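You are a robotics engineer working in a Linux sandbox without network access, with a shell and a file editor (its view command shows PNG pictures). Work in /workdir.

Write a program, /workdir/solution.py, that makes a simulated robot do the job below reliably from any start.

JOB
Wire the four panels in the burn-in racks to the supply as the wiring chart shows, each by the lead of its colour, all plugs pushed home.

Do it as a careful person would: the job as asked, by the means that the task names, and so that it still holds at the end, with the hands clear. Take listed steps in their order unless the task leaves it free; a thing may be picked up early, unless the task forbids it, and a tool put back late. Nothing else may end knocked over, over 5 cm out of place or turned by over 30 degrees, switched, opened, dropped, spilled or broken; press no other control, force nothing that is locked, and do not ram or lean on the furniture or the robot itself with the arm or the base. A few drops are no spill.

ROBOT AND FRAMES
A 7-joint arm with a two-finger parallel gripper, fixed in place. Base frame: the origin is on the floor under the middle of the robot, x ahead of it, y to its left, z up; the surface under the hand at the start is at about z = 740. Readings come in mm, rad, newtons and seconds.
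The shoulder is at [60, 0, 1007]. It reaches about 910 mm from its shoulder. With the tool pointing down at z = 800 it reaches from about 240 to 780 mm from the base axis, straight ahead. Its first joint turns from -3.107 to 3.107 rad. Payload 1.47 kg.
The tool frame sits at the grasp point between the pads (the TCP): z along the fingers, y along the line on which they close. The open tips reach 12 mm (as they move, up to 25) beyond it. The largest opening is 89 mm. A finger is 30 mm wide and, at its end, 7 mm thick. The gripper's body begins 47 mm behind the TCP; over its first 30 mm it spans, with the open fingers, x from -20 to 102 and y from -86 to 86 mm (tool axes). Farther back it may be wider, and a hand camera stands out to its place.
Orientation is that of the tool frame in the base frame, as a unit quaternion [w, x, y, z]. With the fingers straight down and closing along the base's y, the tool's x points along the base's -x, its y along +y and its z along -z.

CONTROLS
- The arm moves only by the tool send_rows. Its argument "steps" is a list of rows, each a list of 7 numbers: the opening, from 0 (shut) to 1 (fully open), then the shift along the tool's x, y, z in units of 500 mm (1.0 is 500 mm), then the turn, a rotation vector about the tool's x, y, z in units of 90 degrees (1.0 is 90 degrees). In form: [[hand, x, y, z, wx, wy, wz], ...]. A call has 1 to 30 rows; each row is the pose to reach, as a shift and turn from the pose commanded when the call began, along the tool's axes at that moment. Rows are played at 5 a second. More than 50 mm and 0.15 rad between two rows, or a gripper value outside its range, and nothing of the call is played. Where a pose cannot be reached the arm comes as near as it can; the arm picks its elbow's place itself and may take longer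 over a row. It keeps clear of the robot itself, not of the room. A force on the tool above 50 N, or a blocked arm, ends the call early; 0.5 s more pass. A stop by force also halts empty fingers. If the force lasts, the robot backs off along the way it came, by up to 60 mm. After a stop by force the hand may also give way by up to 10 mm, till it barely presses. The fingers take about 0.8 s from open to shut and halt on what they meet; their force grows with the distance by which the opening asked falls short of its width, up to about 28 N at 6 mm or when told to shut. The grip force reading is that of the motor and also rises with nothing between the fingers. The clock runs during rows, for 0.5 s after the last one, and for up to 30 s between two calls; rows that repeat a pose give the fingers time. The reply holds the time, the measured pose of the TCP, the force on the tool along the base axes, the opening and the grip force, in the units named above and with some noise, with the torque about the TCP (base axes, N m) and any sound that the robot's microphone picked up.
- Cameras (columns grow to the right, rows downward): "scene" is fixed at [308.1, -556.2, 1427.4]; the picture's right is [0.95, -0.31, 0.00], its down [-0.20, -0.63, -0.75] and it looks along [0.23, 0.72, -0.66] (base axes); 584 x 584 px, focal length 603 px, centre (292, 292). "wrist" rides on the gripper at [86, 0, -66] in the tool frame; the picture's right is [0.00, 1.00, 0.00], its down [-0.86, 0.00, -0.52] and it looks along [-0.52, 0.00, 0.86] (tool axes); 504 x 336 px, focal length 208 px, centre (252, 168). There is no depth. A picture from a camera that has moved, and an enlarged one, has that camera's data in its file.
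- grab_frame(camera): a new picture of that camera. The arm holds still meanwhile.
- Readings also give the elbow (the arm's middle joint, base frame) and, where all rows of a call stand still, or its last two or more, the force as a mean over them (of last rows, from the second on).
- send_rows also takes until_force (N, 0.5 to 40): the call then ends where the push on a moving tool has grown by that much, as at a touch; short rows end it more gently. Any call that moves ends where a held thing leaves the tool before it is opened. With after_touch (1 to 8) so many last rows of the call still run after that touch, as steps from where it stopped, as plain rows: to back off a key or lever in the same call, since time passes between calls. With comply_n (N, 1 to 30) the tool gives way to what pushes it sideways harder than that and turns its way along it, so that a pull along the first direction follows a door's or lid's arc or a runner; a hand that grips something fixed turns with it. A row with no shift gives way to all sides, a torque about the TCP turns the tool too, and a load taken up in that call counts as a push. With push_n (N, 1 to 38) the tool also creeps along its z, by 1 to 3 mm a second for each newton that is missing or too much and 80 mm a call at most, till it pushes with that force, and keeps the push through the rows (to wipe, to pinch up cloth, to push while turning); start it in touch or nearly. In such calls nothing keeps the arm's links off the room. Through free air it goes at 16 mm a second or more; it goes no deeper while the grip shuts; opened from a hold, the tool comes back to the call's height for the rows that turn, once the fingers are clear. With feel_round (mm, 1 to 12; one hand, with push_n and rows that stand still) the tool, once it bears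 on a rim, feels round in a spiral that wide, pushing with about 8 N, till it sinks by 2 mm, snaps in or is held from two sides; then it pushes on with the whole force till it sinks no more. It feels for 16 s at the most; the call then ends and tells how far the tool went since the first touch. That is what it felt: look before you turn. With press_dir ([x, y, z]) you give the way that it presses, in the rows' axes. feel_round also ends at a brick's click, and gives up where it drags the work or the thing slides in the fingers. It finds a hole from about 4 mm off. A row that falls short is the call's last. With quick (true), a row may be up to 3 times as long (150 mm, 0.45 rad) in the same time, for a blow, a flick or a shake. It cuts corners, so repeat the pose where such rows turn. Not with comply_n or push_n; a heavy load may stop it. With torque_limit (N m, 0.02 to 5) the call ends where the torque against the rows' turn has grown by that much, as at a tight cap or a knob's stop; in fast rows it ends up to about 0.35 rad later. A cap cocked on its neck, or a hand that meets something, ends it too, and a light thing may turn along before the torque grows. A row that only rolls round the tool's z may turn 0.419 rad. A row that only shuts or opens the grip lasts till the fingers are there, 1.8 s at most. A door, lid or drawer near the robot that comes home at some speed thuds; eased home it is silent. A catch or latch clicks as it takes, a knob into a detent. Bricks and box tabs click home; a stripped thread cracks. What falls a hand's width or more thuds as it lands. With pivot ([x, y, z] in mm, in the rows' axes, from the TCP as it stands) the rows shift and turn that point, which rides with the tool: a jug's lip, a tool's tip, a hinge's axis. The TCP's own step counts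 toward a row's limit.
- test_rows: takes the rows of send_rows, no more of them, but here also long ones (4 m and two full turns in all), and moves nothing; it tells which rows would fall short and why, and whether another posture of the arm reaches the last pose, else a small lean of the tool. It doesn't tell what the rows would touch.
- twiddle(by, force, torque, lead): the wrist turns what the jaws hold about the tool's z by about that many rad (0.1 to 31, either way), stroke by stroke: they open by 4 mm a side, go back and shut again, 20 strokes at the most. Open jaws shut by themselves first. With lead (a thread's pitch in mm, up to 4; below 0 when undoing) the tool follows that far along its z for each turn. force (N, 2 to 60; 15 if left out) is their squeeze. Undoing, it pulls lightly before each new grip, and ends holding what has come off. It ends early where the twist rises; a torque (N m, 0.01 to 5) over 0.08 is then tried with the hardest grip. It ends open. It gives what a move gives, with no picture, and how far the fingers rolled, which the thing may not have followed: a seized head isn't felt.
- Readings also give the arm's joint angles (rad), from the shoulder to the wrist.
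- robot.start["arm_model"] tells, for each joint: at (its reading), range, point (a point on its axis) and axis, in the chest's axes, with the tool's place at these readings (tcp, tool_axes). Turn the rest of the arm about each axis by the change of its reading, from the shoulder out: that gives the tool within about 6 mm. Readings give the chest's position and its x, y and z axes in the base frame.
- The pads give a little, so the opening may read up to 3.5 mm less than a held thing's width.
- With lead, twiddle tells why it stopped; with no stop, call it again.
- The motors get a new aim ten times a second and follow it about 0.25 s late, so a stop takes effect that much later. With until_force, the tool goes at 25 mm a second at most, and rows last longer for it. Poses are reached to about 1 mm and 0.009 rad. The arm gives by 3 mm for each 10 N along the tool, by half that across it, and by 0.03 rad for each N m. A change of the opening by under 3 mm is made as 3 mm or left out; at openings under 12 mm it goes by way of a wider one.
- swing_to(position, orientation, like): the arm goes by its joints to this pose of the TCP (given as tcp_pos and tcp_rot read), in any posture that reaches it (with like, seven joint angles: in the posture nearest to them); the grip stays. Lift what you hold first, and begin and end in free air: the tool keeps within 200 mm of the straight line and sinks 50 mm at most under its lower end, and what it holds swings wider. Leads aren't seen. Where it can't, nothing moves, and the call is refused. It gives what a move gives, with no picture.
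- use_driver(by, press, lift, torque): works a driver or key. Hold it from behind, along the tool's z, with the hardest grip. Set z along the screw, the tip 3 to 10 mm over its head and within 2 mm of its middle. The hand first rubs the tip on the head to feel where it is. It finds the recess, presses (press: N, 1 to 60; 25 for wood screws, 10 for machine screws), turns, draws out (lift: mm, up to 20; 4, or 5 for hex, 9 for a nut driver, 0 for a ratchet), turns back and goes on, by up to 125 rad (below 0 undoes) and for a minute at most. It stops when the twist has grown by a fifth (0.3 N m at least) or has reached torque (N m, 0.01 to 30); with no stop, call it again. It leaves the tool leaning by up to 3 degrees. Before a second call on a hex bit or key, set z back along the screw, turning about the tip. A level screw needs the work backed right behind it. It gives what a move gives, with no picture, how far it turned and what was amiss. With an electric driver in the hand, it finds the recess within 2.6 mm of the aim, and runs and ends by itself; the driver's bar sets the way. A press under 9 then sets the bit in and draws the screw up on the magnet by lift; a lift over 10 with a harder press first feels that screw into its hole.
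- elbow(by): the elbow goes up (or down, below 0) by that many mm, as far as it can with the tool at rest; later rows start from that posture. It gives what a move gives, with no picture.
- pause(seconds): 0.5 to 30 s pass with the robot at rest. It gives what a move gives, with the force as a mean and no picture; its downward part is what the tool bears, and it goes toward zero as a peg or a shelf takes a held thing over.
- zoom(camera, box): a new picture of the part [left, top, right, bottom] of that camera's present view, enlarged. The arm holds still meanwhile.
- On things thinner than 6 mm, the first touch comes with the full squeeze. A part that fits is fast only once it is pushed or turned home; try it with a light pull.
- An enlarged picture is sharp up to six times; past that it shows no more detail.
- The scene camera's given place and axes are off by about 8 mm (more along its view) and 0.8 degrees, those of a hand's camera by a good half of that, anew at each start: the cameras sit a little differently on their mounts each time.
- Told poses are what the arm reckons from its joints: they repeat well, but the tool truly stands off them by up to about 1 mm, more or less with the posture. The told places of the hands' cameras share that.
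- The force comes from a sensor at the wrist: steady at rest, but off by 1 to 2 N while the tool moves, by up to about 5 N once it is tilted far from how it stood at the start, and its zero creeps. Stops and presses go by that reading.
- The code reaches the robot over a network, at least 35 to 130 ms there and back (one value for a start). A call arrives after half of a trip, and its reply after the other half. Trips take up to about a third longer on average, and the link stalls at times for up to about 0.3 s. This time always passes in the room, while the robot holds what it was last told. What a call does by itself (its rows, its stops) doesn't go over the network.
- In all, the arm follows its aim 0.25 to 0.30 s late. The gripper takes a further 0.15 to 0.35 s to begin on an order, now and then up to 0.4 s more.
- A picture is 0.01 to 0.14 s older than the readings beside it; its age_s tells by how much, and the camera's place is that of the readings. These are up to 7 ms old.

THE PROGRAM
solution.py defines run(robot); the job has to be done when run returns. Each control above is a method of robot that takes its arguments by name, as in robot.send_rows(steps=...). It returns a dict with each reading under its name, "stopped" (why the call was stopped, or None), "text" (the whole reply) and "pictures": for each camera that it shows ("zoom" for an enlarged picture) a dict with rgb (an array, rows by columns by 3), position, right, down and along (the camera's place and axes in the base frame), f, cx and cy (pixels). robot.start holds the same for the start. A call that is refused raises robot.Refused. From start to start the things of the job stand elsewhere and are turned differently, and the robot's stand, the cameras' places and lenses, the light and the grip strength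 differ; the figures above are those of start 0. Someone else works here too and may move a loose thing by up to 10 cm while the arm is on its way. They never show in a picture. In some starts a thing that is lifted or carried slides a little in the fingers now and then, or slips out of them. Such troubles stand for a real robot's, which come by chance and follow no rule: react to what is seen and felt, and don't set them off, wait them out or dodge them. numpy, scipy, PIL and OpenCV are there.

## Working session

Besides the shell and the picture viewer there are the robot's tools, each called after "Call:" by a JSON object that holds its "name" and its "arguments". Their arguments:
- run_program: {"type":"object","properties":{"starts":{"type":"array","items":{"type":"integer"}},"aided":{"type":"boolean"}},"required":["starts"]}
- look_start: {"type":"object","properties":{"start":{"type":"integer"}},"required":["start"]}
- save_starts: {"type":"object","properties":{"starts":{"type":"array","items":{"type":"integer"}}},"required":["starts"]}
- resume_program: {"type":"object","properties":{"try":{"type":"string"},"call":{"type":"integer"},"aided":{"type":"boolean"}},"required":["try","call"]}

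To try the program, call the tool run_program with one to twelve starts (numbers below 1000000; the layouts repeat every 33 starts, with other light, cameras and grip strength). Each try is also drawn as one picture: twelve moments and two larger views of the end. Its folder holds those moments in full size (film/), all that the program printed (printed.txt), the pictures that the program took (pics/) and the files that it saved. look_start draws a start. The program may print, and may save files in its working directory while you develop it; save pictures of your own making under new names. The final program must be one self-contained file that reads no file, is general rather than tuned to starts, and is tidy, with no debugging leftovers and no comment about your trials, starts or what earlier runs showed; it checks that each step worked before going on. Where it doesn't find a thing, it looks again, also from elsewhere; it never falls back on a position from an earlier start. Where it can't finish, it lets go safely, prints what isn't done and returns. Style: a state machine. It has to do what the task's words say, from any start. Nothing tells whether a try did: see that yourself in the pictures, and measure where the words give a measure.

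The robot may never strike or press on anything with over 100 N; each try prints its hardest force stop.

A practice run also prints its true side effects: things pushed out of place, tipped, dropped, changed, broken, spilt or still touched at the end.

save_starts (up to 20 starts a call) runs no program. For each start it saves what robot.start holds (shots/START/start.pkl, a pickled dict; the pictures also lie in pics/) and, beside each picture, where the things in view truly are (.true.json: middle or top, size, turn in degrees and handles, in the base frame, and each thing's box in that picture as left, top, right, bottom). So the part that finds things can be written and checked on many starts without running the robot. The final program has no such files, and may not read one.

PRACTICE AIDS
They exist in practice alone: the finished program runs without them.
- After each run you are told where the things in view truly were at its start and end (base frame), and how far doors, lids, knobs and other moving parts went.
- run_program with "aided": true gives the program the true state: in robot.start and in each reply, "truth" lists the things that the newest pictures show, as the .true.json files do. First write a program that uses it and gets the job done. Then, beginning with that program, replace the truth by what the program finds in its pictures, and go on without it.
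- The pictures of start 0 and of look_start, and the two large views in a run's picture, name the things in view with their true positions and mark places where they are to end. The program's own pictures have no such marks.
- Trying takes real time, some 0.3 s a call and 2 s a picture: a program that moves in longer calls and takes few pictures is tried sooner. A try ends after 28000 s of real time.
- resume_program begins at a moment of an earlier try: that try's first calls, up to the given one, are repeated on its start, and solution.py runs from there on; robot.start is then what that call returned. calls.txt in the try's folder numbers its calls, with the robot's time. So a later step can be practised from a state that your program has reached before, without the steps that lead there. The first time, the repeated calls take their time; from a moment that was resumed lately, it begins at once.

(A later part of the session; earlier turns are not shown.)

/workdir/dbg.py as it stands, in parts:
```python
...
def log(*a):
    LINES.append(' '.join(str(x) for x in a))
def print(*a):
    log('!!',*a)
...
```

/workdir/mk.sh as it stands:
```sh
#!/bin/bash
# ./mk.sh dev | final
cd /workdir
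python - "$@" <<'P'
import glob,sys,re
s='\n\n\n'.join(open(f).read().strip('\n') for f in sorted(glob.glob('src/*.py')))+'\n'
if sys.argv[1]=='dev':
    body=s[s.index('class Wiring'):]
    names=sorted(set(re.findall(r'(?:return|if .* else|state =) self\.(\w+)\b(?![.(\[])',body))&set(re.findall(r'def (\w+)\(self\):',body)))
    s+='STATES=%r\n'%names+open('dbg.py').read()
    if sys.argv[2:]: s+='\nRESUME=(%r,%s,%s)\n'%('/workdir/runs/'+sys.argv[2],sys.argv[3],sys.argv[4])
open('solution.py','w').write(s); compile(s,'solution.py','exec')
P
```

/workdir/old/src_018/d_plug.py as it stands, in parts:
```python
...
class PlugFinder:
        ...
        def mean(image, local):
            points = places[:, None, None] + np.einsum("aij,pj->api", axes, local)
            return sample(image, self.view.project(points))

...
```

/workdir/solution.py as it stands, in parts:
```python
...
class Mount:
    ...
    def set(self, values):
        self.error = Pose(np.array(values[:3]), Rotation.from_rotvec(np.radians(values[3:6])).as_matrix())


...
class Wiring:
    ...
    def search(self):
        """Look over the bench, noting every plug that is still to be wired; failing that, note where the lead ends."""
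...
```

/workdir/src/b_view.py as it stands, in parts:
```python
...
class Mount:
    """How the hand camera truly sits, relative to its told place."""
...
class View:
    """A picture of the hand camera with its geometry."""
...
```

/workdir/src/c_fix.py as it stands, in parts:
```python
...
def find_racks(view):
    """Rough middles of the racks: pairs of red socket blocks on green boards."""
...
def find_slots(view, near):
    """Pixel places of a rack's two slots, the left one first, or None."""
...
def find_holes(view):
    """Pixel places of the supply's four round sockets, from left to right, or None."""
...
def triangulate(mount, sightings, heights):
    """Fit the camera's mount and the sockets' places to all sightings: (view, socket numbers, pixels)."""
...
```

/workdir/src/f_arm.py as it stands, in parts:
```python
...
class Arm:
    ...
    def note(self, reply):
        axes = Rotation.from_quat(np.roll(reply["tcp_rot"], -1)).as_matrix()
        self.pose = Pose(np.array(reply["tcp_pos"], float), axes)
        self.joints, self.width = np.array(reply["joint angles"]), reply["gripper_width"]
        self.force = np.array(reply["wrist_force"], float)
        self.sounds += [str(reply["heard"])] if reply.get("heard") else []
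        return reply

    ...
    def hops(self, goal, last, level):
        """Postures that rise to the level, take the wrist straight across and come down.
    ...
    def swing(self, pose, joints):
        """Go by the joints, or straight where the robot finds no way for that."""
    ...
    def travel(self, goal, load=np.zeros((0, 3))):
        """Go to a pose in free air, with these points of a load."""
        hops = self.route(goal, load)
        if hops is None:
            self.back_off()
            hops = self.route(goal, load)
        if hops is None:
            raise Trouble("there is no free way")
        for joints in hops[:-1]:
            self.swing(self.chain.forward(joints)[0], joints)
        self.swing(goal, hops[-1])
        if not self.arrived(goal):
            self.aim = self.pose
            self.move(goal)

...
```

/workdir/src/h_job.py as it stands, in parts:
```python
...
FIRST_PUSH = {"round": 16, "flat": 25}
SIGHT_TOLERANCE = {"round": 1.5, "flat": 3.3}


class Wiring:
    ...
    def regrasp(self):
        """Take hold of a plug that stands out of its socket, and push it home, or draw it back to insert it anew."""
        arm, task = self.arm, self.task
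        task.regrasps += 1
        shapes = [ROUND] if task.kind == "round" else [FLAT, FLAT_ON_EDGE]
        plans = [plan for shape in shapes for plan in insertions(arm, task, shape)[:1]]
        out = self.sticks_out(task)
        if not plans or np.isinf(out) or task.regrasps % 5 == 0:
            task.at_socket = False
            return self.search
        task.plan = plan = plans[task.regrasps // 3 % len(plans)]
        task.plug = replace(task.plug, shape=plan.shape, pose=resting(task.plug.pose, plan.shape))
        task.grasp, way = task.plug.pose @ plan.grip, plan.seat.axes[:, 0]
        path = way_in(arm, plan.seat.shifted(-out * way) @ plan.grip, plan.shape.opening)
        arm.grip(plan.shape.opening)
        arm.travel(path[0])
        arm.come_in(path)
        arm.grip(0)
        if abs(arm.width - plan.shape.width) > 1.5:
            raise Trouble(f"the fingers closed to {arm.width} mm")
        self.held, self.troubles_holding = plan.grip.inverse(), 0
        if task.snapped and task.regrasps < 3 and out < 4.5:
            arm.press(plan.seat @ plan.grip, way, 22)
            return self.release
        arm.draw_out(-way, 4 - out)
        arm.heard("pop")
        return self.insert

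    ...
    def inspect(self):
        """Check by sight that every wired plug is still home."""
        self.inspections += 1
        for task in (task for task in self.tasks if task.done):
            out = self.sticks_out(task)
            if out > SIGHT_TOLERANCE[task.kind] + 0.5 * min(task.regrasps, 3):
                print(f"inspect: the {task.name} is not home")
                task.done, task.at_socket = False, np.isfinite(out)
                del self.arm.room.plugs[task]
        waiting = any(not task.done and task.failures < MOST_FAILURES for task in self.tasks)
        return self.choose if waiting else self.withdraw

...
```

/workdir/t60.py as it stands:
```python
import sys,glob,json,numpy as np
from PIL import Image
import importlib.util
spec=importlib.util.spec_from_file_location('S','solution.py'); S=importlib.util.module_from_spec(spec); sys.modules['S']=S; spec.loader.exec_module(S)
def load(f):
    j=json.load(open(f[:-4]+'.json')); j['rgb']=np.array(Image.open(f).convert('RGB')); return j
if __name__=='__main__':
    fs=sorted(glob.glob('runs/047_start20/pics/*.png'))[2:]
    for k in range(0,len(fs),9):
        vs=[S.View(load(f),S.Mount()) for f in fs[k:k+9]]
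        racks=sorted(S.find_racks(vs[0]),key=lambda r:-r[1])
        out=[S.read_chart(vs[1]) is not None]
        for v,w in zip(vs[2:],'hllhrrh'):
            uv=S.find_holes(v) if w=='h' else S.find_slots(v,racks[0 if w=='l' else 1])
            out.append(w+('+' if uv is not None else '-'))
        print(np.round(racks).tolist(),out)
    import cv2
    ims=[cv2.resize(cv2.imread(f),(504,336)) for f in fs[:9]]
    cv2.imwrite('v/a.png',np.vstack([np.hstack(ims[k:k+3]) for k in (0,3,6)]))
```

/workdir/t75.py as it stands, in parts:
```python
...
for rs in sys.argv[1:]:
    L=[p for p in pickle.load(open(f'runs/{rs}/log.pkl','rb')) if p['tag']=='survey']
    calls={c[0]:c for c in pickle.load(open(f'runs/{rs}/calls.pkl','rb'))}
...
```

```bash
cd /workdir && cat > t76.py <<'E'
from t60 import *
import pickle,sys,glob
from multiprocessing import Pool
np.set_printoptions(precision=2,suppress=True,linewidth=200)
NOM=np.array([[685.5,485,775.5],[685.5,403,775.5],[685.5,-125,775.5],[685.5,-207,775.5],[655,202,780],[655,154,780],[655,106,780],[655,58,780]])
def one(d):
    try:
        L=[p for p in pickle.load(open(d+'/log.pkl','rb')) if p['tag']=='survey']
        if len(L)!=9: return None
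        m=S.Mount(); vs=[S.View(p,m) for p in L]
        racks=sorted(S.find_racks(vs[0]),key=lambda r:-r[1]); sg=[]
        for v,w in zip(vs[2:],'hllhrrh'):
            uv=S.find_holes(v) if w=='h' else S.find_slots(v,racks[0 if w=='l' else 1])
            if uv is not None: sg.append((v,{'h':[4,5,6,7],'l':[0,1],'r':[2,3]}[w],uv))
        pl,miss=S.triangulate(m,sg,np.repeat([S.SLOT_HEIGHT,S.HOLE_HEIGHT],4))
        e=pl-NOM; e-=np.round(e.mean(0)/50)*50
        return np.mean([p['age_s'] for p in L]),miss,np.sqrt((e**2).sum(1).mean())
    except Exception as x: return None
if __name__=='__main__':
    R=np.array([r for r in Pool(4).map(one,sorted(glob.glob('runs/04[3-9]_start*')+glob.glob('runs/05[02]_start*'))) if r])
    for a,b in ((0,.04),(.04,.07),(.07,.10),(.10,.2)):
        k=(R[:,0]>=a)&(R[:,0]<b); print(a,b,k.sum(),'miss',R[k,1].mean().round(2),R[k,1].max().round(2),'err',R[k,2].mean().round(2),R[k,2].max().round(2))
E
python3 t76.py; python3 - <<'E'
import pickle,numpy as np
C=pickle.load(open('/workdir/runs/052_start166/calls.pkl','rb'))
# how far off its goal is the tool when a swing returns?
e=[np.linalg.norm(np.array(r['tcp_pos'])-k['position']) for n,t,name,k,r in C if name=='swing_to' and r]
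print(np.percentile(e,[10,50,90,100]))
import json,glob
for n,t,name,k,r in C[:36]:
    if name=='swing_to': print(n,np.round(np.array(r['tcp_pos'])-k['position'],1),r['clock'] if 'clock' in r else list(r))
E
sed -n 1,60p dbg.py
```

```text
0 0.04 29 miss 0.13 0.34 err 1.02 2.08
0.04 0.07 5 miss 0.11 0.14 err 1.1 2.02
0.07 0.1 9 miss 0.15 0.27 err 1.38 2.2
0.1 0.2 8 miss 0.25 0.41 err 1.7 2.66
[0.28360123 0.55762055 0.93584633 1.91926992]
1 [-0.1 -0.4  0. ] 1.9
2 [ 0.   0.1 -0.6] 3.9
3 [-0.2 -0.1  0.2] 5.9
5 [ 0.2 -0.5  0.4] 8.2
7 [-0.1 -0.2  0.1] 10.6
8 [-0.   0.3  0.6] 13.8
9 [ 0.1 -0.7  0.1] 15.0
11 [ 0.1 -0.3 -0.4] 16.7
12 [-0.5 -0.5 -0.3] 18.2
13 [-0.4  0.2 -0.1] 20.1
14 [-0.1  0.4 -0.3] 22.2
15 [ 0.6 -0.  -0.4] 24.0
16 [0.2 0.5 0.5] 25.1
18 [ 0.  -0.2  0.2] 27.1
19 [0.3 0.3 0.2] 29.0
20 [ 0.9 -0.1  0.3] 30.9
21 [ 0.2  0.1 -0. ] 32.8
23 [-0.5  1.2 -0.4] 34.9
24 [-0.8  0.6 -0.2] 35.9
26 [ 0.3 -0.3 -0.3] 39.0
28 [0.2 0.1 0.3] 41.0
29 [-0.3  0.2  0.2] 42.9
30 [0.2 0.4 0.3] 44.8
31 [ 0.2 -0.4  0.1] 46.8
33 [ 0.2 -1.3 -0.2] 48.8
34 [-0.6 -0.2 -0.1] 49.9
36 [ 0.4 -0.  -0.2] 53.1

# ======== development only
import pickle, time
np.set_printoptions(precision=1, suppress=True, linewidth=200)
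LOG=[]; LINES=[]; CALLS=[]; CAP=1100
RESUME=None; HOOK=lambda W:None
class Stop(BaseException): pass
_print=print
def log(*a):
    LINES.append(' '.join(str(x) for x in a))
def print(*a):
    log('!!',*a)
class Spy:
    def __init__(s,r): s.r=r; s.start=r.start; s.Refused=r.Refused; s.n=0; s.truth={}; s.tag=''; s.last=r.start; s.npic=0
    def __getattr__(s,name):
        f=getattr(s.r,name)
        def call(**k):
            if s.n>=CAP: raise Stop()
            s.n+=1
            try: d=f(**k)
            except s.Refused as e:
                s.n-=1; CALLS.append((s.n,s.tag,name,k,None)); log('      #%d REFUSED'%s.n,name,str(e)[:40],np.array(k.get('position',[])),np.round(s.last['joint angles'],1),np.round(k.get('like',[]),1)); raise
            CALLS.append((s.n,s.tag,name,k,{a:b for a,b in d.items() if a not in('pictures','truth')}))
            if 'tcp_pos' in d: s.last=d
            t=d.get('truth')
            if t: s.truth={x['name']:x for x in (t['things'] if isinstance(t,dict) else t)}
            for c,p in (d.get('pictures') or {}).items():
                LOG.append(dict(p,n=s.n,tag=s.tag,tcp=s.last['tcp_pos'],rot=s.last['tcp_rot'],w=s.last['gripper_width'],truth=s.truth,held=W.held and (W.held.at,W.held.axes),task=W.task and W.task.name,mount=(W.arm.mount.error.at,W.arm.mount.error.axes)))
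            if d.get('heard') not in(None,'snap') or (d.get('stopped') and 'until_force' not in k and 'feel_round' not in k): log('      #%d'%s.n,'heard',d.get('heard'),(d.get('stopped') or '')[:150],d['wrist_force'])
            if name=='swing_to':
                dq=np.array(d['joint angles'])-k['like']
                if np.abs(dq).max()>0.3: log('      #%d swing dq'%s.n,dq,np.array(k['like']))
            if name in('send_rows','swing_to'):
                extra=[l for l in d['text'].split('\n') if l.split(':')[0] not in('clock','tcp_pos','tcp_rot','wrist_force','wrist_torque','gripper_width','grasp_force','joint angles','elbow','chest position','chest axes',"joints allow a turn about the tool's z of",'stops so far','mean force','heard','stopped','truth')]; extra=[e[:110] for e in extra]
                if extra and not d['stopped']: log('      #%d'%s.n,str(extra)[:120],np.round(d['joint angles'],1))
            return d
        return call
def pdiff(a,b):
    return '%s %s'%(a.local(b.at),np.degrees(rotvec(a.axes.T@b.axes)))
_fit=fit_plug
def fit_plug(finders,shape,pose,spread):
    r=_fit(finders,shape,pose,spread)
    if W.robot.tag not in('search','locate') and list(spread)!=[3,2.5,0,0,0,8]: log('      fit#%d'%W.robot.n,shape.kind,shape.width,'%.2f %.2f'%(r.contrast,r.coloured),pdiff(pose,r.pose))
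    LOG[-1].setdefault('fits',[]).append((shape.kind,shape.width,pose.at,pose.axes,r.pose.at,r.pose.axes,r.contrast,r.coloured))
    return r
SHOTS=0
def shots(s):
    s.arm.picture(); v=View(s.robot.start['pictures']['scene'],Mount()); u=np.clip(v.project(s.task.socket.at+[0,0,30]),60,524).astype(int)
    s.robot.zoom(camera='scene',box=[int(u[0])-60,int(u[1])-60,int(u[0])+60,int(u[1])+60])
def wrap(name):
    f=getattr(Wiring,name)
    def g(s):
        s.robot.tag=name; n=s.robot.n
        if name not in('choose',): log('#%d %s %s'%(n,name,s.task.name if s.task and name in('locate','search','tow','regrasp') else ''))
        try:
            r=f(s)
            if name=='release' and s.task.kind=='flat' and SHOTS: shots(s)
        finally:
            if name=='survey' and s.tasks: log('   mount',s.arm.mount.error.at,[t.socket.at for t in s.tasks[::4]])
            if name=='locate' and s.task.plug and s.task.seen: 
```

```bash
cd /workdir && cat > lg.sh <<'E'
#!/bin/bash
grep -v "fit#\|width\|block\|^   out.* 0\.\|swing dq\|   to \[\|pinched\|shut 1[125]\|grasp $\|carry $\|insert $" runs/$1_start$2/log.txt | cut -c1-100 | sed 's/ lead to channel / /; s/ lead to panel / /; s/yaw.*) / /; s/\] \[.*\] True/] T/' | awk '{printf "%s | ", $0} /release|recover|inspect $/ {print ""}' | sed 's/  */ /g' | cut -c1-700
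E
chmod +x lg.sh; ./lg.sh 052 90; python3 - <<'E'
p='/workdir/src/f_arm.py'; s=open(p).read()
old='''        """Go to a pose in free air, with these points of a load."""'''
new='''        """Go to a pose in free air, with these points of a load, and come to rest there."""'''
assert old in s; s=s.replace(old,new)
old='''        self.swing(goal, hops[-1])
'''
new='''        self.swing(goal, hops[-1])
        self.note(self.robot.pause(seconds=0.5))
'''
assert old in s; s=s.replace(old,new)
open(p,'w').write(s)
p='/workdir/src/h_job.py'; s=open(p).read()
for old,new in (('''SIGHT_TOLERANCE = {"round": 1.5, "flat": 3.3}
''','''SIGHT_TOLERANCE, NEARLY_HOME = {"round": 1.5, "flat": 3.3}, 4.5
'''),("if task.snapped and task.regrasps < 3 and out < 4.5:","if task.snapped and out <= NEARLY_HOME:"),
('''        """Check by sight that every wired plug is still home."""''','''        """Check by sight that every wired plug is still home; each further push on a plug lessens the doubt."""'''),
("if out > SIGHT_TOLERANCE[task.kind] + 0.5 * min(task.regrasps, 3):","if out > min(SIGHT_TOLERANCE[task.kind] + 1.5 * task.regrasps, NEARLY_HOME):")):
    assert old in s,old; s=s.replace(old,new)
open(p,'w').write(s)
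E
sed -i 's/CAP=1100/CAP=1500/' dbg.py; ./mk.sh dev
```

```text
#0 survey | !! chart: A yellow 3, B white 1, C red 4, D blue 2 | mount [-3.1 1.4 7.5] [array([656.2, 104.9, 780.4]), array([686.7, 484.8, 775.7])] | #34 search yellow 3 | #43 locate yellow 3 | at [584.5 -26.5 746. ] 12.0 tilt 0 | press [ 0.4 0.4 -0.4] T | #75 release | 
#77 locate blue 2 | at [565.5 357.6 747.2] 12.0 tilt None | #84 tow blue 2 | pinch [540.8 141.7 765.8] plug [565.5 357.6 747.2] | #105 search blue 2 | #119 locate blue 2 | crowded | at [489.1 273.4 746. ] 12.0 tilt 0 | #138 tow blue 2 | pinch [380.4 162.7 772.7] plug [489.1 273.4 746. ] | #157 search blue 2 | #163 locate blue 2 | at [502.9 162. 746. ] 12.0 tilt 0 | #170 tow blue 2 | pinch [493.1 123.8 765.8] plug [502.9 162. 746. ] | #189 search blue 2 | #195 locate blue 2 | at [472.9 122.5 746. ] 12.0 tilt 0 | press [-0.8 0.3 -0. ] T | #227 release | 
#229 locate white 1 | #235 search white 1 | #239 locate white 1 | at [545.3 128.1 748.5] 12.0 tilt 0 | press [-0.1 0.8 -0.4] T | #271 release | 
#273 locate red 4 | at [378.8 345. 746. ] 12.0 tilt 0 | press [-0.5 0. -0.4] T | #305 release | 
#307 locate yellow A | at [542. 372.2 746. ] 15.0 tilt 55 | press [-7.2 0.2 0.8] [-0. 0.4 -0. ] False | #347 ['the tool went since the first touch: [-0.8, 3.0, -3.7]'] [0.5 1.2 0.1 0.9 0.6 0.9 1.7] | felt [-3.9 -0.1 -1.9] [1.4 0.3 0.1] [] | press2 [-0.4 0.1 -2.3] T | #362 release | 
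#364 locate white B | at [500.7 426.6 746. ] 15.0 tilt 55 | press [-8.2 -0. 0.9] [-0.1 0. 0.2] False | felt [-4.9 -0.6 -0.4] [0.5 2. 1.3] [] | press2 [-1.8 -0.7 -0.6] T | #417 release | 
#419 locate blue D | #427 search blue D | #431 locate blue D | crowded | at [551.5 112.6 746. ] 15.0 tilt None | #452 lay_down | lay [ 500. -167.2 746. ] -103 3 | #453 heard pop [-0.2, 0.3, -0.6] | #460 inspect | 
 out red 4 inf [548.0, -125.0, 746.0] | !! inspect: the red 4 is not home | #486 search red 4 | #491 locate red 4 | at [ 549.4 -126.1 746.2] 12.0 tilt 0 | !! grasp: the plug has moved | #502 recover | 
#505 locate red 4 | at [ 552.4 -127.1 746.2] 12.0 tilt None | !! grasp: the plug has moved | #516 recover | 
#519 locate red 4 | at [ 554.7 -127.2 746. ] 12.0 tilt None | #525 tow red 4 | pinch [543.1 -66.2 765.8] plug [ 554.7 -127.2 746. ] | #544 search red 4 | #550 locate red 4 | at [ 527.1 -143.6 746.2] 12.0 tilt 0 | press [-8.9 0.2 -1.6] [-0.1 -0.1 0.4] False | !! insert: the plug did not snap in | #582 recover | 
#590 lay_down | lay [ 500. -126.6 746. ] 83 3 | #599 locate red 4 | at [ 505.5 -131.1 746. ] 12.0 tilt 0 | press [-4.1 0.1 -0. ] [0. 0.3 0.3] False | #631 ['the tool went since the first touch: [2.6, 1.2, -3.4]'] [ 0.1 0.6 -0. 1.8 -0.1 0.8 | felt [-1.2 0.2 -2.9] [-3.9 -1. -0.4] ['snap'] | press2 [ 0.3 0.1 -2.7] T | #639 release | 
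#641 locate blue D | #649 search blue D | #654 locate blue D | at [503.8 -83.6 747.5] 12.0 tilt 55 | press [ 1.3 -0.4 -0.5] T | #689 release | 
#691 locate red C | at [ 453.2 -154.7 746. ] 15.0 tilt 65 | shut 14.8 tips 1.6 | press [-0.1 0. 0.7] T | #732 release | 
#734 inspect | 
#767 withdraw | #770 finish | 
```

Call:
{"name": "run_program", "arguments": {"starts": [166,90,265,255], "aided": true}}

```text
start 166: the program ran to its end; ended at 759 s after 567 calls; force stops 0; side effects: none; picture: runs/053_start166/film.png
truly, at the start (base frame, mm): red test lead middle [425.0, 108.0, 742.0]; flat red plug middle [464.0, -150.0, 746.0], turned -97.0 degrees; round red plug middle [386.0, 368.0, 746.0], turned 10.0 degrees; yellow test lead middle [495.0, 115.0, 742.0]; flat yellow plug middle [495.0, 376.0, 746.0], turned -136.0 degrees; round yellow plug middle [495.0, -147.0, 746.0], turned 1.0 degrees; blue test lead middle [558.0, -59.0, 742.0]; flat blue plug middle [498.0, -312.0, 746.0], turned -102.0 degrees; round blue plug middle [623.0, 195.0, 746.0], turned -12.0 degrees; white test lead middle [557.0, 95.0, 743.0]; flat white plug middle [567.0, 356.0, 746.0], turned -131.0 degrees; round white plug middle [554.0, -167.0, 746.0], turned -22.0 degrees
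truly, at the end (base frame, mm): red test lead middle [570.0, -122.0, 785.0]; flat red plug middle [686.0, -176.0, 790.0], turned 89.0 degrees; round red plug middle [642.0, 8.0, 780.0], turned -86.0 degrees; yellow test lead middle [604.0, 257.0, 786.0]; flat yellow plug middle [685.0, 436.0, 790.0], turned 91.0 degrees; round yellow plug middle [642.0, 56.0, 780.0], turned 99.0 degrees; blue test lead middle [634.0, -79.0, 777.0]; flat blue plug middle [686.0, -256.0, 790.0], turned 90.0 degrees; round blue plug middle [642.0, 104.0, 780.0], turned -89.0 degrees; white test lead middle [562.0, 270.0, 784.0]; flat white plug middle [685.0, 353.0, 789.0], turned 91.0 degrees; round white plug middle [642.0, 152.0, 780.0], turned -145.0 degrees
done 8 fails [0, 1, 0, 0, 0, 1, 0, 1] calls 567 clock 759.0 cpu 43

start 90: the program ran to its end; ended at 1232 s after 873 calls; force stops 0; side effects: none; picture: runs/053_start90/film.png
truly, at the start (base frame, mm): red test lead middle [419.0, 86.0, 742.0]; flat red plug middle [460.0, -171.0, 746.0], turned -97.0 degrees; round red plug middle [378.0, 345.0, 746.0], turned 11.0 degrees; yellow test lead middle [566.0, 236.0, 742.0]; flat yellow plug middle [548.0, 496.0, 746.0], turned -102.0 degrees; round yellow plug middle [584.0, -25.0, 746.0], turned 5.0 degrees; blue test lead middle [540.0, 97.0, 744.0]; flat blue plug middle [529.0, -162.0, 746.0], turned -22.0 degrees; round blue plug middle [564.0, 358.0, 747.0], turned -147.0 degrees; white test lead middle [527.0, 183.0, 742.0]; flat white plug middle [509.0, 441.0, 746.0], turned -91.0 degrees; round white plug middle [548.0, -77.0, 746.0], turned 8.0 degrees
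truly, at the end (base frame, mm): red test lead middle [564.0, -37.0, 784.0]; flat red plug middle [685.0, -125.0, 789.0], turned 89.0 degrees; round red plug middle [642.0, 58.0, 780.0], turned -87.0 degrees; yellow test lead middle [604.0, 302.0, 786.0]; flat yellow plug middle [685.0, 485.0, 789.0], turned 91.0 degrees; round yellow plug middle [642.0, 107.0, 780.0], turned 78.0 degrees; blue test lead middle [619.0, -25.0, 781.0]; flat blue plug middle [685.0, -206.0, 789.0], turned 91.0 degrees; round blue plug middle [642.0, 154.0, 780.0], turned -89.0 degrees; white test lead middle [591.0, 260.0, 777.0]; flat white plug middle [685.0, 403.0, 789.0], turned -89.0 degrees; round white plug middle [642.0, 202.0, 780.0], turned -89.0 degrees
done 8 fails [0, 3, 0, 0, 0, 0, 4, 1] calls 873 clock 1232.0 cpu 69

start 265: the program ran to its end; ended at 791 s after 580 calls; force stops 0; side effects: none; picture: runs/053_start265/film.png
truly, at the start (base frame, mm): red test lead middle [425.0, 108.0, 742.0]; flat red plug middle [464.0, -150.0, 746.0], turned -97.0 degrees; round red plug middle [386.0, 368.0, 746.0], turned 10.0 degrees; yellow test lead middle [495.0, 115.0, 742.0]; flat yellow plug middle [495.0, 376.0, 746.0], turned -136.0 degrees; round yellow plug middle [495.0, -147.0, 746.0], turned 1.0 degrees; blue test lead middle [558.0, -59.0, 742.0]; flat blue plug middle [498.0, -312.0, 746.0], turned -102.0 degrees; round blue plug middle [623.0, 195.0, 746.0], turned -12.0 degrees; white test lead middle [557.0, 95.0, 743.0]; flat white plug middle [567.0, 356.0, 746.0], turned -131.0 degrees; round white plug middle [554.0, -167.0, 746.0], turned -22.0 degrees; wiring chart middle [882.0, 69.0, 908.0], turned -90.0 degrees
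truly, at the end (base frame, mm): red test lead middle [567.0, -118.0, 787.0]; flat red plug middle [685.0, -175.0, 789.0], turned 90.0 degrees; round red plug middle [642.0, 8.0, 780.0], turned -84.0 degrees; yellow test lead middle [602.0, 256.0, 789.0]; flat yellow plug middle [685.0, 435.0, 789.0], turned 91.0 degrees; round yellow plug middle [642.0, 56.0, 779.0], turned 116.0 degrees; blue test lead middle [594.0, -89.0, 783.0]; flat blue plug middle [685.0, -257.0, 789.0], turned 90.0 degrees; round blue plug middle [642.0, 104.0, 780.0], turned -89.0 degrees; white test lead middle [572.0, 262.0, 789.0]; flat white plug middle [685.0, 353.0, 789.0], turned 90.0 degrees; round white plug middle [642.0, 152.0, 780.0], turned -89.0 degrees
done 8 fails [0, 1, 1, 0, 0, 1, 0, 1] calls 580 clock 790.8 cpu 43

start 255: the program ran to its end; ended at 700 s after 505 calls; force stops 0; side effects: none; picture: runs/053_start255/film.png
truly, at the start (base frame, mm): red test lead middle [419.0, 86.0, 742.0]; flat red plug middle [460.0, -171.0, 746.0], turned -97.0 degrees; round red plug middle [378.0, 345.0, 746.0], turned 11.0 degrees; yellow test lead middle [566.0, 236.0, 742.0]; flat yellow plug middle [548.0, 496.0, 746.0], turned -102.0 degrees; round yellow plug middle [584.0, -25.0, 746.0], turned 5.0 degrees; blue test lead middle [540.0, 97.0, 744.0]; flat blue plug middle [529.0, -162.0, 746.0], turned -22.0 degrees; round blue plug middle [564.0, 358.0, 747.0], turned -147.0 degrees; white test lead middle [527.0, 183.0, 742.0]; flat white plug middle [509.0, 441.0, 746.0], turned -91.0 degrees; round white plug middle [548.0, -77.0, 746.0], turned 8.0 degrees
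truly, at the end (base frame, mm): red test lead middle [565.0, -63.0, 796.0]; flat red plug middle [685.0, -125.0, 789.0], turned 90.0 degrees; round red plug middle [642.0, 58.0, 780.0], turned -83.0 degrees; yellow test lead middle [603.0, 306.0, 788.0]; flat yellow plug middle [685.0, 485.0, 789.0], turned 90.0 degrees; round yellow plug middle [642.0, 106.0, 780.0], turned 95.0 degrees; blue test lead middle [605.0, -14.0, 790.0]; flat blue plug middle [685.0, -207.0, 789.0], turned 90.0 degrees; round blue plug middle [642.0, 154.0, 780.0], turned -79.0 degrees; white test lead middle [579.0, 270.0, 783.0]; flat white plug middle [685.0, 404.0, 789.0], turned 90.0 degrees; round white plug middle [642.0, 202.0, 780.0], turned 94.0 degrees
done 8 fails [0, 1, 0, 0, 0, 0, 0, 1] calls 505 clock 700.0 cpu 37
```

```bash
cd /workdir && python3 t75.py 053_start166 053_start90 053_start265 053_start255 | grep -v "^     "; ./lg.sh 053 90; grep -h "press \[" runs/053_start166/log.txt | cut -c1-60
```

```text
053_start166 miss 0.05 mount [-1.57 -1.64  2.61] [ 0.19 -0.03 -0.2 ] 
   L [ 0.84 -0.99 -0.07] R [-0.07 -1.47 -0.04] H [ 0.3  -1.58  0.17]
053_start90 miss 0.12 mount [-3.17  1.52  7.22] [-0.21  0.37 -0.66] 
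   L [ 1.15 -0.01  0.05] R [ 0.51 -1.41  0.13] H [ 1.19 -1.15  0.22]
053_start265 miss 0.10 mount [-1.72  1.02  0.66] [-0.18  0.07 -0.31] 
   L [-1.03  0.78 -0.15] R [-1.08  1.36 -0.01] H [-0.96  0.64 -0.28]
053_start255 miss 0.09 mount [ 2.02  4.49 -8.43] [-0.03 -0.2   0.31] 
   L [ 0.68  0.58 -0.07] R [0.57 0.64 0.02] H [ 0.83  0.27 -0.33]
#0 survey | !! chart: A yellow 3, B white 1, C red 4, D blue 2 | mount [-3.2 1.5 7.2] [array([656.2, 104.9, 780.3]), array([686.6, 484.9, 775.5])] | #45 search yellow 3 | #56 locate yellow 3 | at [584.5 -26.7 746. ] 12.0 tilt 0 | press [-0.6 0.4 -1.8] T | #93 release | 
#95 locate blue 2 | at [565.6 357.8 747.1] 12.0 tilt None | #104 tow blue 2 | pinch [540.8 143.7 765.8] plug [565.6 357.8 747.1] | #128 search blue 2 | #144 locate blue 2 | crowded | at [488. 271.4 746. ] 12.0 tilt 0 | #166 tow blue 2 | pinch [373.1 164.2 765.8] plug [488. 271.4 746. ] | #189 search blue 2 | #196 locate blue 2 | at [505.6 159.1 746. ] 12.0 tilt 0 | #205 tow blue 2 | pinch [494.3 122. 765.8] plug [505.6 159.1 746. ] | #228 search blue 2 | #234 locate blue 2 | crowded | at [508.3 300.3 746. ] 12.0 tilt 0 | press [-0.8 0.4 -0.3] T | #269 release | 
#271 locate white 1 | #279 search white 1 | #285 locate white 1 | at [555.8 137.7 747.1] 12.0 tilt 0 | press [-0.2 0.6 -0.3] T | #321 release | 
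#323 locate red 4 | at [378.8 344.9 746. ] 12.0 tilt 0 | press [-1.5 0. -1.3] T | #358 release | 
#360 locate yellow A | at [537. 371.8 746. ] 15.0 tilt 55 | press [-0.4 -0.4 -1.4] T | #402 release | 
#404 locate white B | at [504.8 404. 746. ] 15.0 tilt 55 | shut 14.8 tips 1.7 | press [-1.6 -0.4 -1.6] T | #452 release | 
#454 locate blue D | #464 search blue D | #469 locate blue D | at [592.6 88.8 751.2] 12.0 tilt None | #477 tow blue D | pinch [415.9 149.4 772.3] plug [592.6 88.8 751.2] | !! tow: the lead does not come freely | #496 recover | 
#499 search blue D | #504 locate blue D | at [596.4 87.3 750.4] 12.0 tilt None | #512 tow blue D | pinch [444.8 182.5 774.9] plug [596.4 87.3 750.4] | #534 search blue D | #547 locate blue D | at [608.6 148.2 749.8] 15.0 tilt None | #555 tow blue D | pinch [455.4 184.5 765.8] plug [608.6 148.2 749.8] | #578 search blue D | #584 locate blue D | at [593.4 19.8 747.5] 12.0 tilt None | #593 tow blue D | pinch [516.8 -38.4 765.8] plug [593.4 19.8 747.5] | #618 search blue D | #624 locate blue D | at [570.5 0.6 747.5] 12.0 tilt 55 | press [ 0. 0. -0.1] T | #664 release | 
#666 locate red C | #676 search red C | #682 locate red C | at [483.6 -42.3 746. ] 15.0 tilt None | shut 14.8 tips 0.9 | #703 lay_down | lay [ 500. -263.1 746. ] -103 3 | #712 locate red C | at [ 501.2 -263.5 746. ] 15.0 tilt 65 | press [-0.1 -0. 0.4] T | #759 release | 
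#761 inspect | 
 out blue 2 2.530087763230164 [640.0, 154.0, 780.0] | !! inspect: the blue 2 is not home | #806 regrasp blue 2 | out blue 2 2.3265295079011357 [640.0, 154.0, 780.0] | press [ 0.3 0.9 -0.1] [ 0.1 0.2 -0. ] False | #834 release | 
#836 inspect | 
#869 withdraw | #873 finish | 
      press [0.3 0.3 0.2] [ 0.2  0.1 -0.1] True
      press [0.1 0.  0.1] [-0.  -0.  -0.2] True
      press [ 1.3  0.4 -0.5] [ 0.   0.1 -0. ] True
      press [-1.2  0.3 -0.4] [ 0.   0.3 -0. ] True
      press [-0.3 -0.3 -0.8] [ 0.   0.1 -0. ] True
      press [-0.7 -0.3 -0.6] [0.1 0.1 0.1] True
      press [ 0.6 -0.2 -0.5] [-0.   0.2  0.1] True
      press [-0.1 -0.4  0.1] [ 0.1 -0.1 -0.1] True
```

```bash
cd /workdir && cp -r src old/src_053 && ./mk.sh final && python3 - <<'E'
import ast,re,collections
s=open('solution.py').read(); t=ast.parse(s)
print(len(s.split('\n')),'lines; longest',max(map(len,s.split('\n'))))
defs=[n.name for n in ast.walk(t) if isinstance(n,(ast.FunctionDef,ast.ClassDef))]
for n in t.body:
    if isinstance(n,ast.Assign):
        defs+=[x.id for tg in n.targets for x in ast.walk(tg) if isinstance(x,ast.Name)]
    if isinstance(n,(ast.Import,ast.ImportFrom)): defs+=[(a.asname or a.name).split('.')[0] for a in n.names]
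    if isinstance(n,ast.ClassDef): defs+=[x.target.id for x in n.body if isinstance(x,ast.AnnAssign)]
print('unused',[d for d in set(defs) if len(re.findall(r'\b%s\b'%d,s))<2])
print('dups',[k for k,v in collections.Counter(n.name for n in t.body if isinstance(n,(ast.FunctionDef,ast.ClassDef))).items() if v>1])
print([l for l in s.split('\n') if re.search(r'open\(|pickle|truth|trial|debug|start \d|TODO|time\.',l)])
print([l.strip() for l in s.split('\n') if 'print(' in l])
E
ls runs | sed 's/.*start//' | sort -n | uniq | tr '\n' ' '; ls shots | sort -n | tr '\n' ' '
```

```text
1741 lines; longest 120
unused ['__matmul__']
dups []
[]
['print(f"{state.__name__}: {trouble}")', 'print("chart:", ", ".join(" ".join(row) for row in chart))', 'print(f"inspect: the {task.name} is not home")', 'print("not done:", name)']
0 1 2 3 4 5 6 7 8 9 10 11 12 13 14 15 16 17 18 19 20 21 22 23 24 25 36 40 41 45 46 47 49 52 53 54 55 57 66 68 70 75 77 86 90 100 102 103 104 105 107 109 113 114 115 116 117 132 133 135 136 137 139 140 143 144 145 146 147 148 149 150 151 165 166 167 168 169 170 171 173 178 179 199 206 211 234 239 255 265 0 1 2 3 4 5 6 7 8 9 10 11 12 13 14 15 16 17 18 19 45 46 68 140 145 
```

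Call:
{"name": "run_program", "arguments": {"starts": [26,27,28,29,30,31,32]}}

```text
start 26: the program ran to its end; ended at 591 s after 454 calls; force stops 0; side effects: none; picture: runs/054_start26/film.png
truly, at the start (base frame, mm): red test lead middle [482.0, -24.0, 742.0]; flat red plug middle [542.0, -278.0, 746.0], turned -129.0 degrees; round red plug middle [423.0, 231.0, 746.0], turned 15.0 degrees; yellow test lead middle [488.0, 247.0, 742.0]; flat yellow plug middle [480.0, 508.0, 746.0], turned -140.0 degrees; round yellow plug middle [497.0, -15.0, 746.0], turned 3.0 degrees; blue test lead middle [533.0, 64.0, 742.0]; flat blue plug middle [534.0, -197.0, 746.0], turned -80.0 degrees; round blue plug middle [531.0, 326.0, 746.0], turned 2.0 degrees; white test lead middle [556.0, 200.0, 742.0]; flat white plug middle [555.0, 460.0, 746.0], turned -118.0 degrees; round white plug middle [557.0, -63.0, 746.0], turned 2.0 degrees; terminal block middle [513.0, -518.0, 764.0], turned -90.0 degrees; striped relay middle [565.0, -516.0, 764.0], turned -90.0 degrees; heat sink middle [617.0, -520.0, 775.0], turned -90.0 degrees; pink kitting pad middle [565.0, -568.0, 749.0], turned -90.0 degrees
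truly, at the end (base frame, mm): red test lead middle [565.0, -62.0, 804.0]; flat red plug middle [685.0, -125.0, 789.0], turned 90.0 degrees; round red plug middle [642.0, 58.0, 780.0], turned -90.0 degrees; yellow test lead middle [606.0, 301.0, 789.0]; flat yellow plug middle [686.0, 485.0, 789.0], turned 90.0 degrees; round yellow plug middle [642.0, 106.0, 780.0], turned 92.0 degrees; blue test lead middle [604.0, -13.0, 791.0]; flat blue plug middle [685.0, -206.0, 789.0], turned 90.0 degrees; round blue plug middle [642.0, 154.0, 780.0], turned -86.0 degrees; white test lead middle [600.0, 254.0, 783.0]; flat white plug middle [686.0, 403.0, 789.0], turned 90.0 degrees; round white plug middle [642.0, 202.0, 780.0], turned 99.0 degrees
chart: A yellow 3, B white 1, C red 4, D blue 2

start 27: the program ran to its end; ended at 744 s after 559 calls; force stops 0; side effects: none; picture: runs/054_start27/film.png
truly, at the start (base frame, mm): red test lead middle [460.0, -76.0, 742.0]; flat red plug middle [528.0, -327.0, 746.0], turned -69.0 degrees; round red plug middle [394.0, 178.0, 746.0], turned 17.0 degrees; yellow test lead middle [546.0, 194.0, 742.0]; flat yellow plug middle [526.0, 453.0, 746.0], turned 144.0 degrees; round yellow plug middle [591.0, -64.0, 746.0], turned 12.0 degrees; blue test lead middle [522.0, -16.0, 744.0]; flat blue plug middle [476.0, -271.0, 746.0], turned -94.0 degrees; round blue plug middle [589.0, 236.0, 746.0], turned -18.0 degrees; white test lead middle [528.0, 65.0, 744.0]; flat white plug middle [551.0, 324.0, 746.0], turned -100.0 degrees; round white plug middle [518.0, -197.0, 746.0], turned -3.0 degrees
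truly, at the end (base frame, mm): red test lead middle [568.0, -116.0, 786.0]; flat red plug middle [685.0, -175.0, 789.0], turned 89.0 degrees; round red plug middle [642.0, 8.0, 780.0], turned -83.0 degrees; yellow test lead middle [600.0, 256.0, 778.0]; flat yellow plug middle [686.0, 435.0, 789.0], turned 91.0 degrees; round yellow plug middle [642.0, 56.0, 780.0], turned 94.0 degrees; blue test lead middle [626.0, -96.0, 796.0]; flat blue plug middle [685.0, -257.0, 789.0], turned -90.0 degrees; round blue plug middle [642.0, 104.0, 780.0], turned 64.0 degrees; white test lead middle [574.0, 254.0, 772.0]; flat white plug middle [685.0, 353.0, 789.0], turned 90.0 degrees; round white plug middle [642.0, 152.0, 780.0], turned -94.0 degrees
chart: A yellow 3, B white 1, C red 4, D blue 2
push_on: the plug did not snap in

start 28: the program ran to its end; ended at 643 s after 484 calls; force stops 0; side effects: none; picture: runs/054_start28/film.png
truly, at the start (base frame, mm): red test lead middle [462.0, -76.0, 742.0]; flat red plug middle [449.0, -336.0, 746.0], turned -107.0 degrees; round red plug middle [475.0, 186.0, 746.0], turned -1.0 degrees; yellow test lead middle [538.0, 192.0, 743.0]; flat yellow plug middle [475.0, 444.0, 746.0], turned -70.0 degrees; round yellow plug middle [603.0, -61.0, 746.0], turned 35.0 degrees; blue test lead middle [543.0, -2.0, 743.0]; flat blue plug middle [491.0, -258.0, 746.0], turned -30.0 degrees; round blue plug middle [587.0, 256.0, 746.0], turned 175.0 degrees; white test lead middle [512.0, 73.0, 743.0]; flat white plug middle [560.0, 325.0, 746.0], turned -113.0 degrees; round white plug middle [394.0, -153.0, 746.0], turned 135.0 degrees
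truly, at the end (base frame, mm): red test lead middle [568.0, -117.0, 788.0]; flat red plug middle [685.0, -175.0, 789.0], turned 90.0 degrees; round red plug middle [642.0, 8.0, 780.0], turned -88.0 degrees; yellow test lead middle [606.0, 253.0, 784.0]; flat yellow plug middle [685.0, 435.0, 789.0], turned 91.0 degrees; round yellow plug middle [642.0, 56.0, 780.0], turned 97.0 degrees; blue test lead middle [596.0, -86.0, 786.0]; flat blue plug middle [685.0, -257.0, 789.0], turned 90.0 degrees; round blue plug middle [642.0, 104.0, 780.0], turned -90.0 degrees; white test lead middle [567.0, 282.0, 790.0]; flat white plug middle [686.0, 353.0, 789.0], turned 90.0 degrees; round white plug middle [642.0, 152.0, 780.0], turned -95.0 degrees
chart: A yellow 3, B white 1, C red 4, D blue 2

start 29: the program ran to its end; ended at 1513 s after 1111 calls; force stops 0; side effects: none; picture: runs/054_start29/film.png
truly, at the start (base frame, mm): red test lead middle [548.0, -13.0, 742.0]; flat red plug middle [531.0, -273.0, 746.0], turned -93.0 degrees; round red plug middle [566.0, 248.0, 746.0], turned 4.0 degrees; yellow test lead middle [517.0, 220.0, 744.0]; flat yellow plug middle [481.0, 470.0, 746.0], turned -47.0 degrees; round yellow plug middle [582.0, -32.0, 746.0], turned 10.0 degrees; blue test lead middle [509.0, 72.0, 744.0]; flat blue plug middle [500.0, -188.0, 746.0], turned -88.0 degrees; round blue plug middle [551.0, 328.0, 746.0], turned -75.0 degrees; white test lead middle [513.0, 186.0, 743.0]; flat white plug middle [520.0, 444.0, 746.0], turned -90.0 degrees; round white plug middle [534.0, -71.0, 746.0], turned -170.0 degrees
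truly, at the end (base frame, mm): red test lead middle [600.0, 16.0, 795.0]; flat red plug middle [685.0, -125.0, 789.0], turned 90.0 degrees; round red plug middle [642.0, 58.0, 780.0], turned -105.0 degrees; yellow test lead middle [599.0, 300.0, 796.0]; flat yellow plug middle [686.0, 485.0, 789.0], turned 92.0 degrees; round yellow plug middle [642.0, 106.0, 780.0], turned 96.0 degrees; blue test lead middle [645.0, 4.0, 811.0]; flat blue plug middle [685.0, -205.0, 790.0], turned 89.0 degrees; round blue plug middle [642.0, 154.0, 780.0], turned -75.0 degrees; white test lead middle [641.0, 216.0, 815.0]; flat white plug middle [686.0, 401.0, 790.0], turned 90.0 degrees; round white plug middle [642.0, 201.0, 780.0], turned -90.0 degrees
chart: A yellow 3, B white 1, C red 4, D blue 2
inspect: the white lead to panel B is not home
insert: the plug did not snap in
inspect: the blue lead to panel D is not home
insert: the plug did not snap in

start 30: the program ran to its end; ended at 635 s after 483 calls; force stops 0; side effects: none; picture: runs/054_start30/film.png
truly, at the start (base frame, mm): red test lead middle [414.0, 105.0, 742.0]; flat red plug middle [433.0, -156.0, 746.0], turned -102.0 degrees; round red plug middle [395.0, 366.0, 746.0], turned 6.0 degrees; yellow test lead middle [467.0, 227.0, 742.0]; flat yellow plug middle [497.0, 486.0, 746.0], turned -149.0 degrees; round yellow plug middle [437.0, -33.0, 746.0], turned -5.0 degrees; blue test lead middle [520.0, 30.0, 742.0]; flat blue plug middle [529.0, -230.0, 746.0], turned -124.0 degrees; round blue plug middle [510.0, 292.0, 746.0], turned 4.0 degrees; white test lead middle [556.0, 200.0, 742.0]; flat white plug middle [553.0, 461.0, 746.0], turned -117.0 degrees; round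 white plug middle [559.0, -62.0, 746.0], turned 3.0 degrees; wiring chart middle [894.0, 130.0, 908.0], turned -90.0 degrees
truly, at the end (base frame, mm): red test lead middle [564.0, -61.0, 801.0]; flat red plug middle [685.0, -125.0, 789.0], turned 90.0 degrees; round red plug middle [642.0, 58.0, 780.0], turned -92.0 degrees; yellow test lead middle [606.0, 302.0, 788.0]; flat yellow plug middle [685.0, 485.0, 789.0], turned 91.0 degrees; round yellow plug middle [642.0, 106.0, 780.0], turned 107.0 degrees; blue test lead middle [604.0, -12.0, 791.0]; flat blue plug middle [685.0, -206.0, 789.0], turned 89.0 degrees; round blue plug middle [642.0, 154.0, 780.0], turned -85.0 degrees; white test lead middle [600.0, 254.0, 783.0]; flat white plug middle [686.0, 403.0, 789.0], turned 90.0 degrees; round white plug middle [642.0, 202.0, 780.0], turned 90.0 degrees
chart: A yellow 3, B white 1, C red 4, D blue 2

start 31: the program ran to its end; ended at 961 s after 713 calls; force stops 0; side effects: none; picture: runs/054_start31/film.png
truly, at the start (base frame, mm): red test lead middle [430.0, 160.0, 742.0]; flat red plug middle [397.0, -99.0, 746.0], turned -113.0 degrees; round red plug middle [462.0, 420.0, 746.0], turned -5.0 degrees; yellow test lead middle [489.0, 53.0, 742.0]; flat yellow plug middle [485.0, 314.0, 746.0], turned -142.0 degrees; round yellow plug middle [493.0, -209.0, 746.0], turned 2.0 degrees; blue test lead middle [568.0, -42.0, 742.0]; flat blue plug middle [512.0, -297.0, 746.0], turned -157.0 degrees; round blue plug middle [623.0, 214.0, 746.0], turned -11.0 degrees; white test lead middle [563.0, 129.0, 743.0]; flat white plug middle [565.0, 389.0, 746.0], turned -141.0 degrees; round white plug middle [562.0,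 -133.0, 747.0], turned -32.0 degrees
truly, at the end (base frame, mm): red test lead middle [582.0, -133.0, 782.0]; flat red plug middle [685.0, -176.0, 790.0], turned 90.0 degrees; round red plug middle [642.0, 8.0, 780.0], turned -85.0 degrees; yellow test lead middle [602.0, 255.0, 787.0]; flat yellow plug middle [685.0, 435.0, 789.0], turned 90.0 degrees; round yellow plug middle [642.0, 56.0, 780.0], turned 98.0 degrees; blue test lead middle [640.0, -70.0, 775.0]; flat blue plug middle [685.0, -256.0, 789.0], turned 90.0 degrees; round blue plug middle [642.0, 104.0, 780.0], turned -90.0 degrees; white test lead middle [564.0, 263.0, 788.0]; flat white plug middle [685.0, 353.0, 789.0], turned 90.0 degrees; round white plug middle [642.0, 152.0, 781.0], turned -39.0 degrees
chart: A yellow 3, B white 1, C red 4, D blue 2
insert: the plug did not snap in

start 32: the program ran to its end; ended at 751 s after 568 calls; force stops 0; side effects: none; picture: runs/054_start32/film.png
truly, at the start (base frame, mm): red test lead middle [429.0, 7.0, 742.0]; flat red plug middle [452.0, -252.0, 746.0], turned -101.0 degrees; round red plug middle [404.0, 269.0, 746.0], turned 7.0 degrees; yellow test lead middle [589.0, 195.0, 742.0]; flat yellow plug middle [545.0, 452.0, 746.0], turned 110.0 degrees; round yellow plug middle [632.0, -64.0, 746.0], turned 11.0 degrees; blue test lead middle [511.0, -43.0, 742.0]; flat blue plug middle [504.0, -304.0, 746.0], turned -133.0 degrees; round blue plug middle [519.0, 219.0, 746.0], turned 0.0 degrees; white test lead middle [541.0, 32.0, 747.0]; flat white plug middle [536.0, 292.0, 747.0], turned 1.0 degrees; round white plug middle [587.0, -223.0, 754.0], turned -157.0 degrees
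truly, at the end (base frame, mm): red test lead middle [567.0, -116.0, 793.0]; flat red plug middle [685.0, -175.0, 789.0], turned 90.0 degrees; round red plug middle [642.0, 8.0, 780.0], turned -89.0 degrees; yellow test lead middle [600.0, 254.0, 785.0]; flat yellow plug middle [685.0, 435.0, 789.0], turned -89.0 degrees; round yellow plug middle [642.0, 56.0, 779.0], turned 119.0 degrees; blue test lead middle [607.0, -60.0, 790.0]; flat blue plug middle [685.0, -256.0, 789.0], turned 90.0 degrees; round blue plug middle [642.0, 104.0, 780.0], turned -84.0 degrees; white test lead middle [578.0, 226.0, 783.0]; flat white plug middle [685.0, 353.0, 789.0], turned -89.0 degrees; round white plug middle [642.0, 152.0, 780.0], turned -83.0 degrees
chart: A yellow 3, B white 1, C red 4, D blue 2
```

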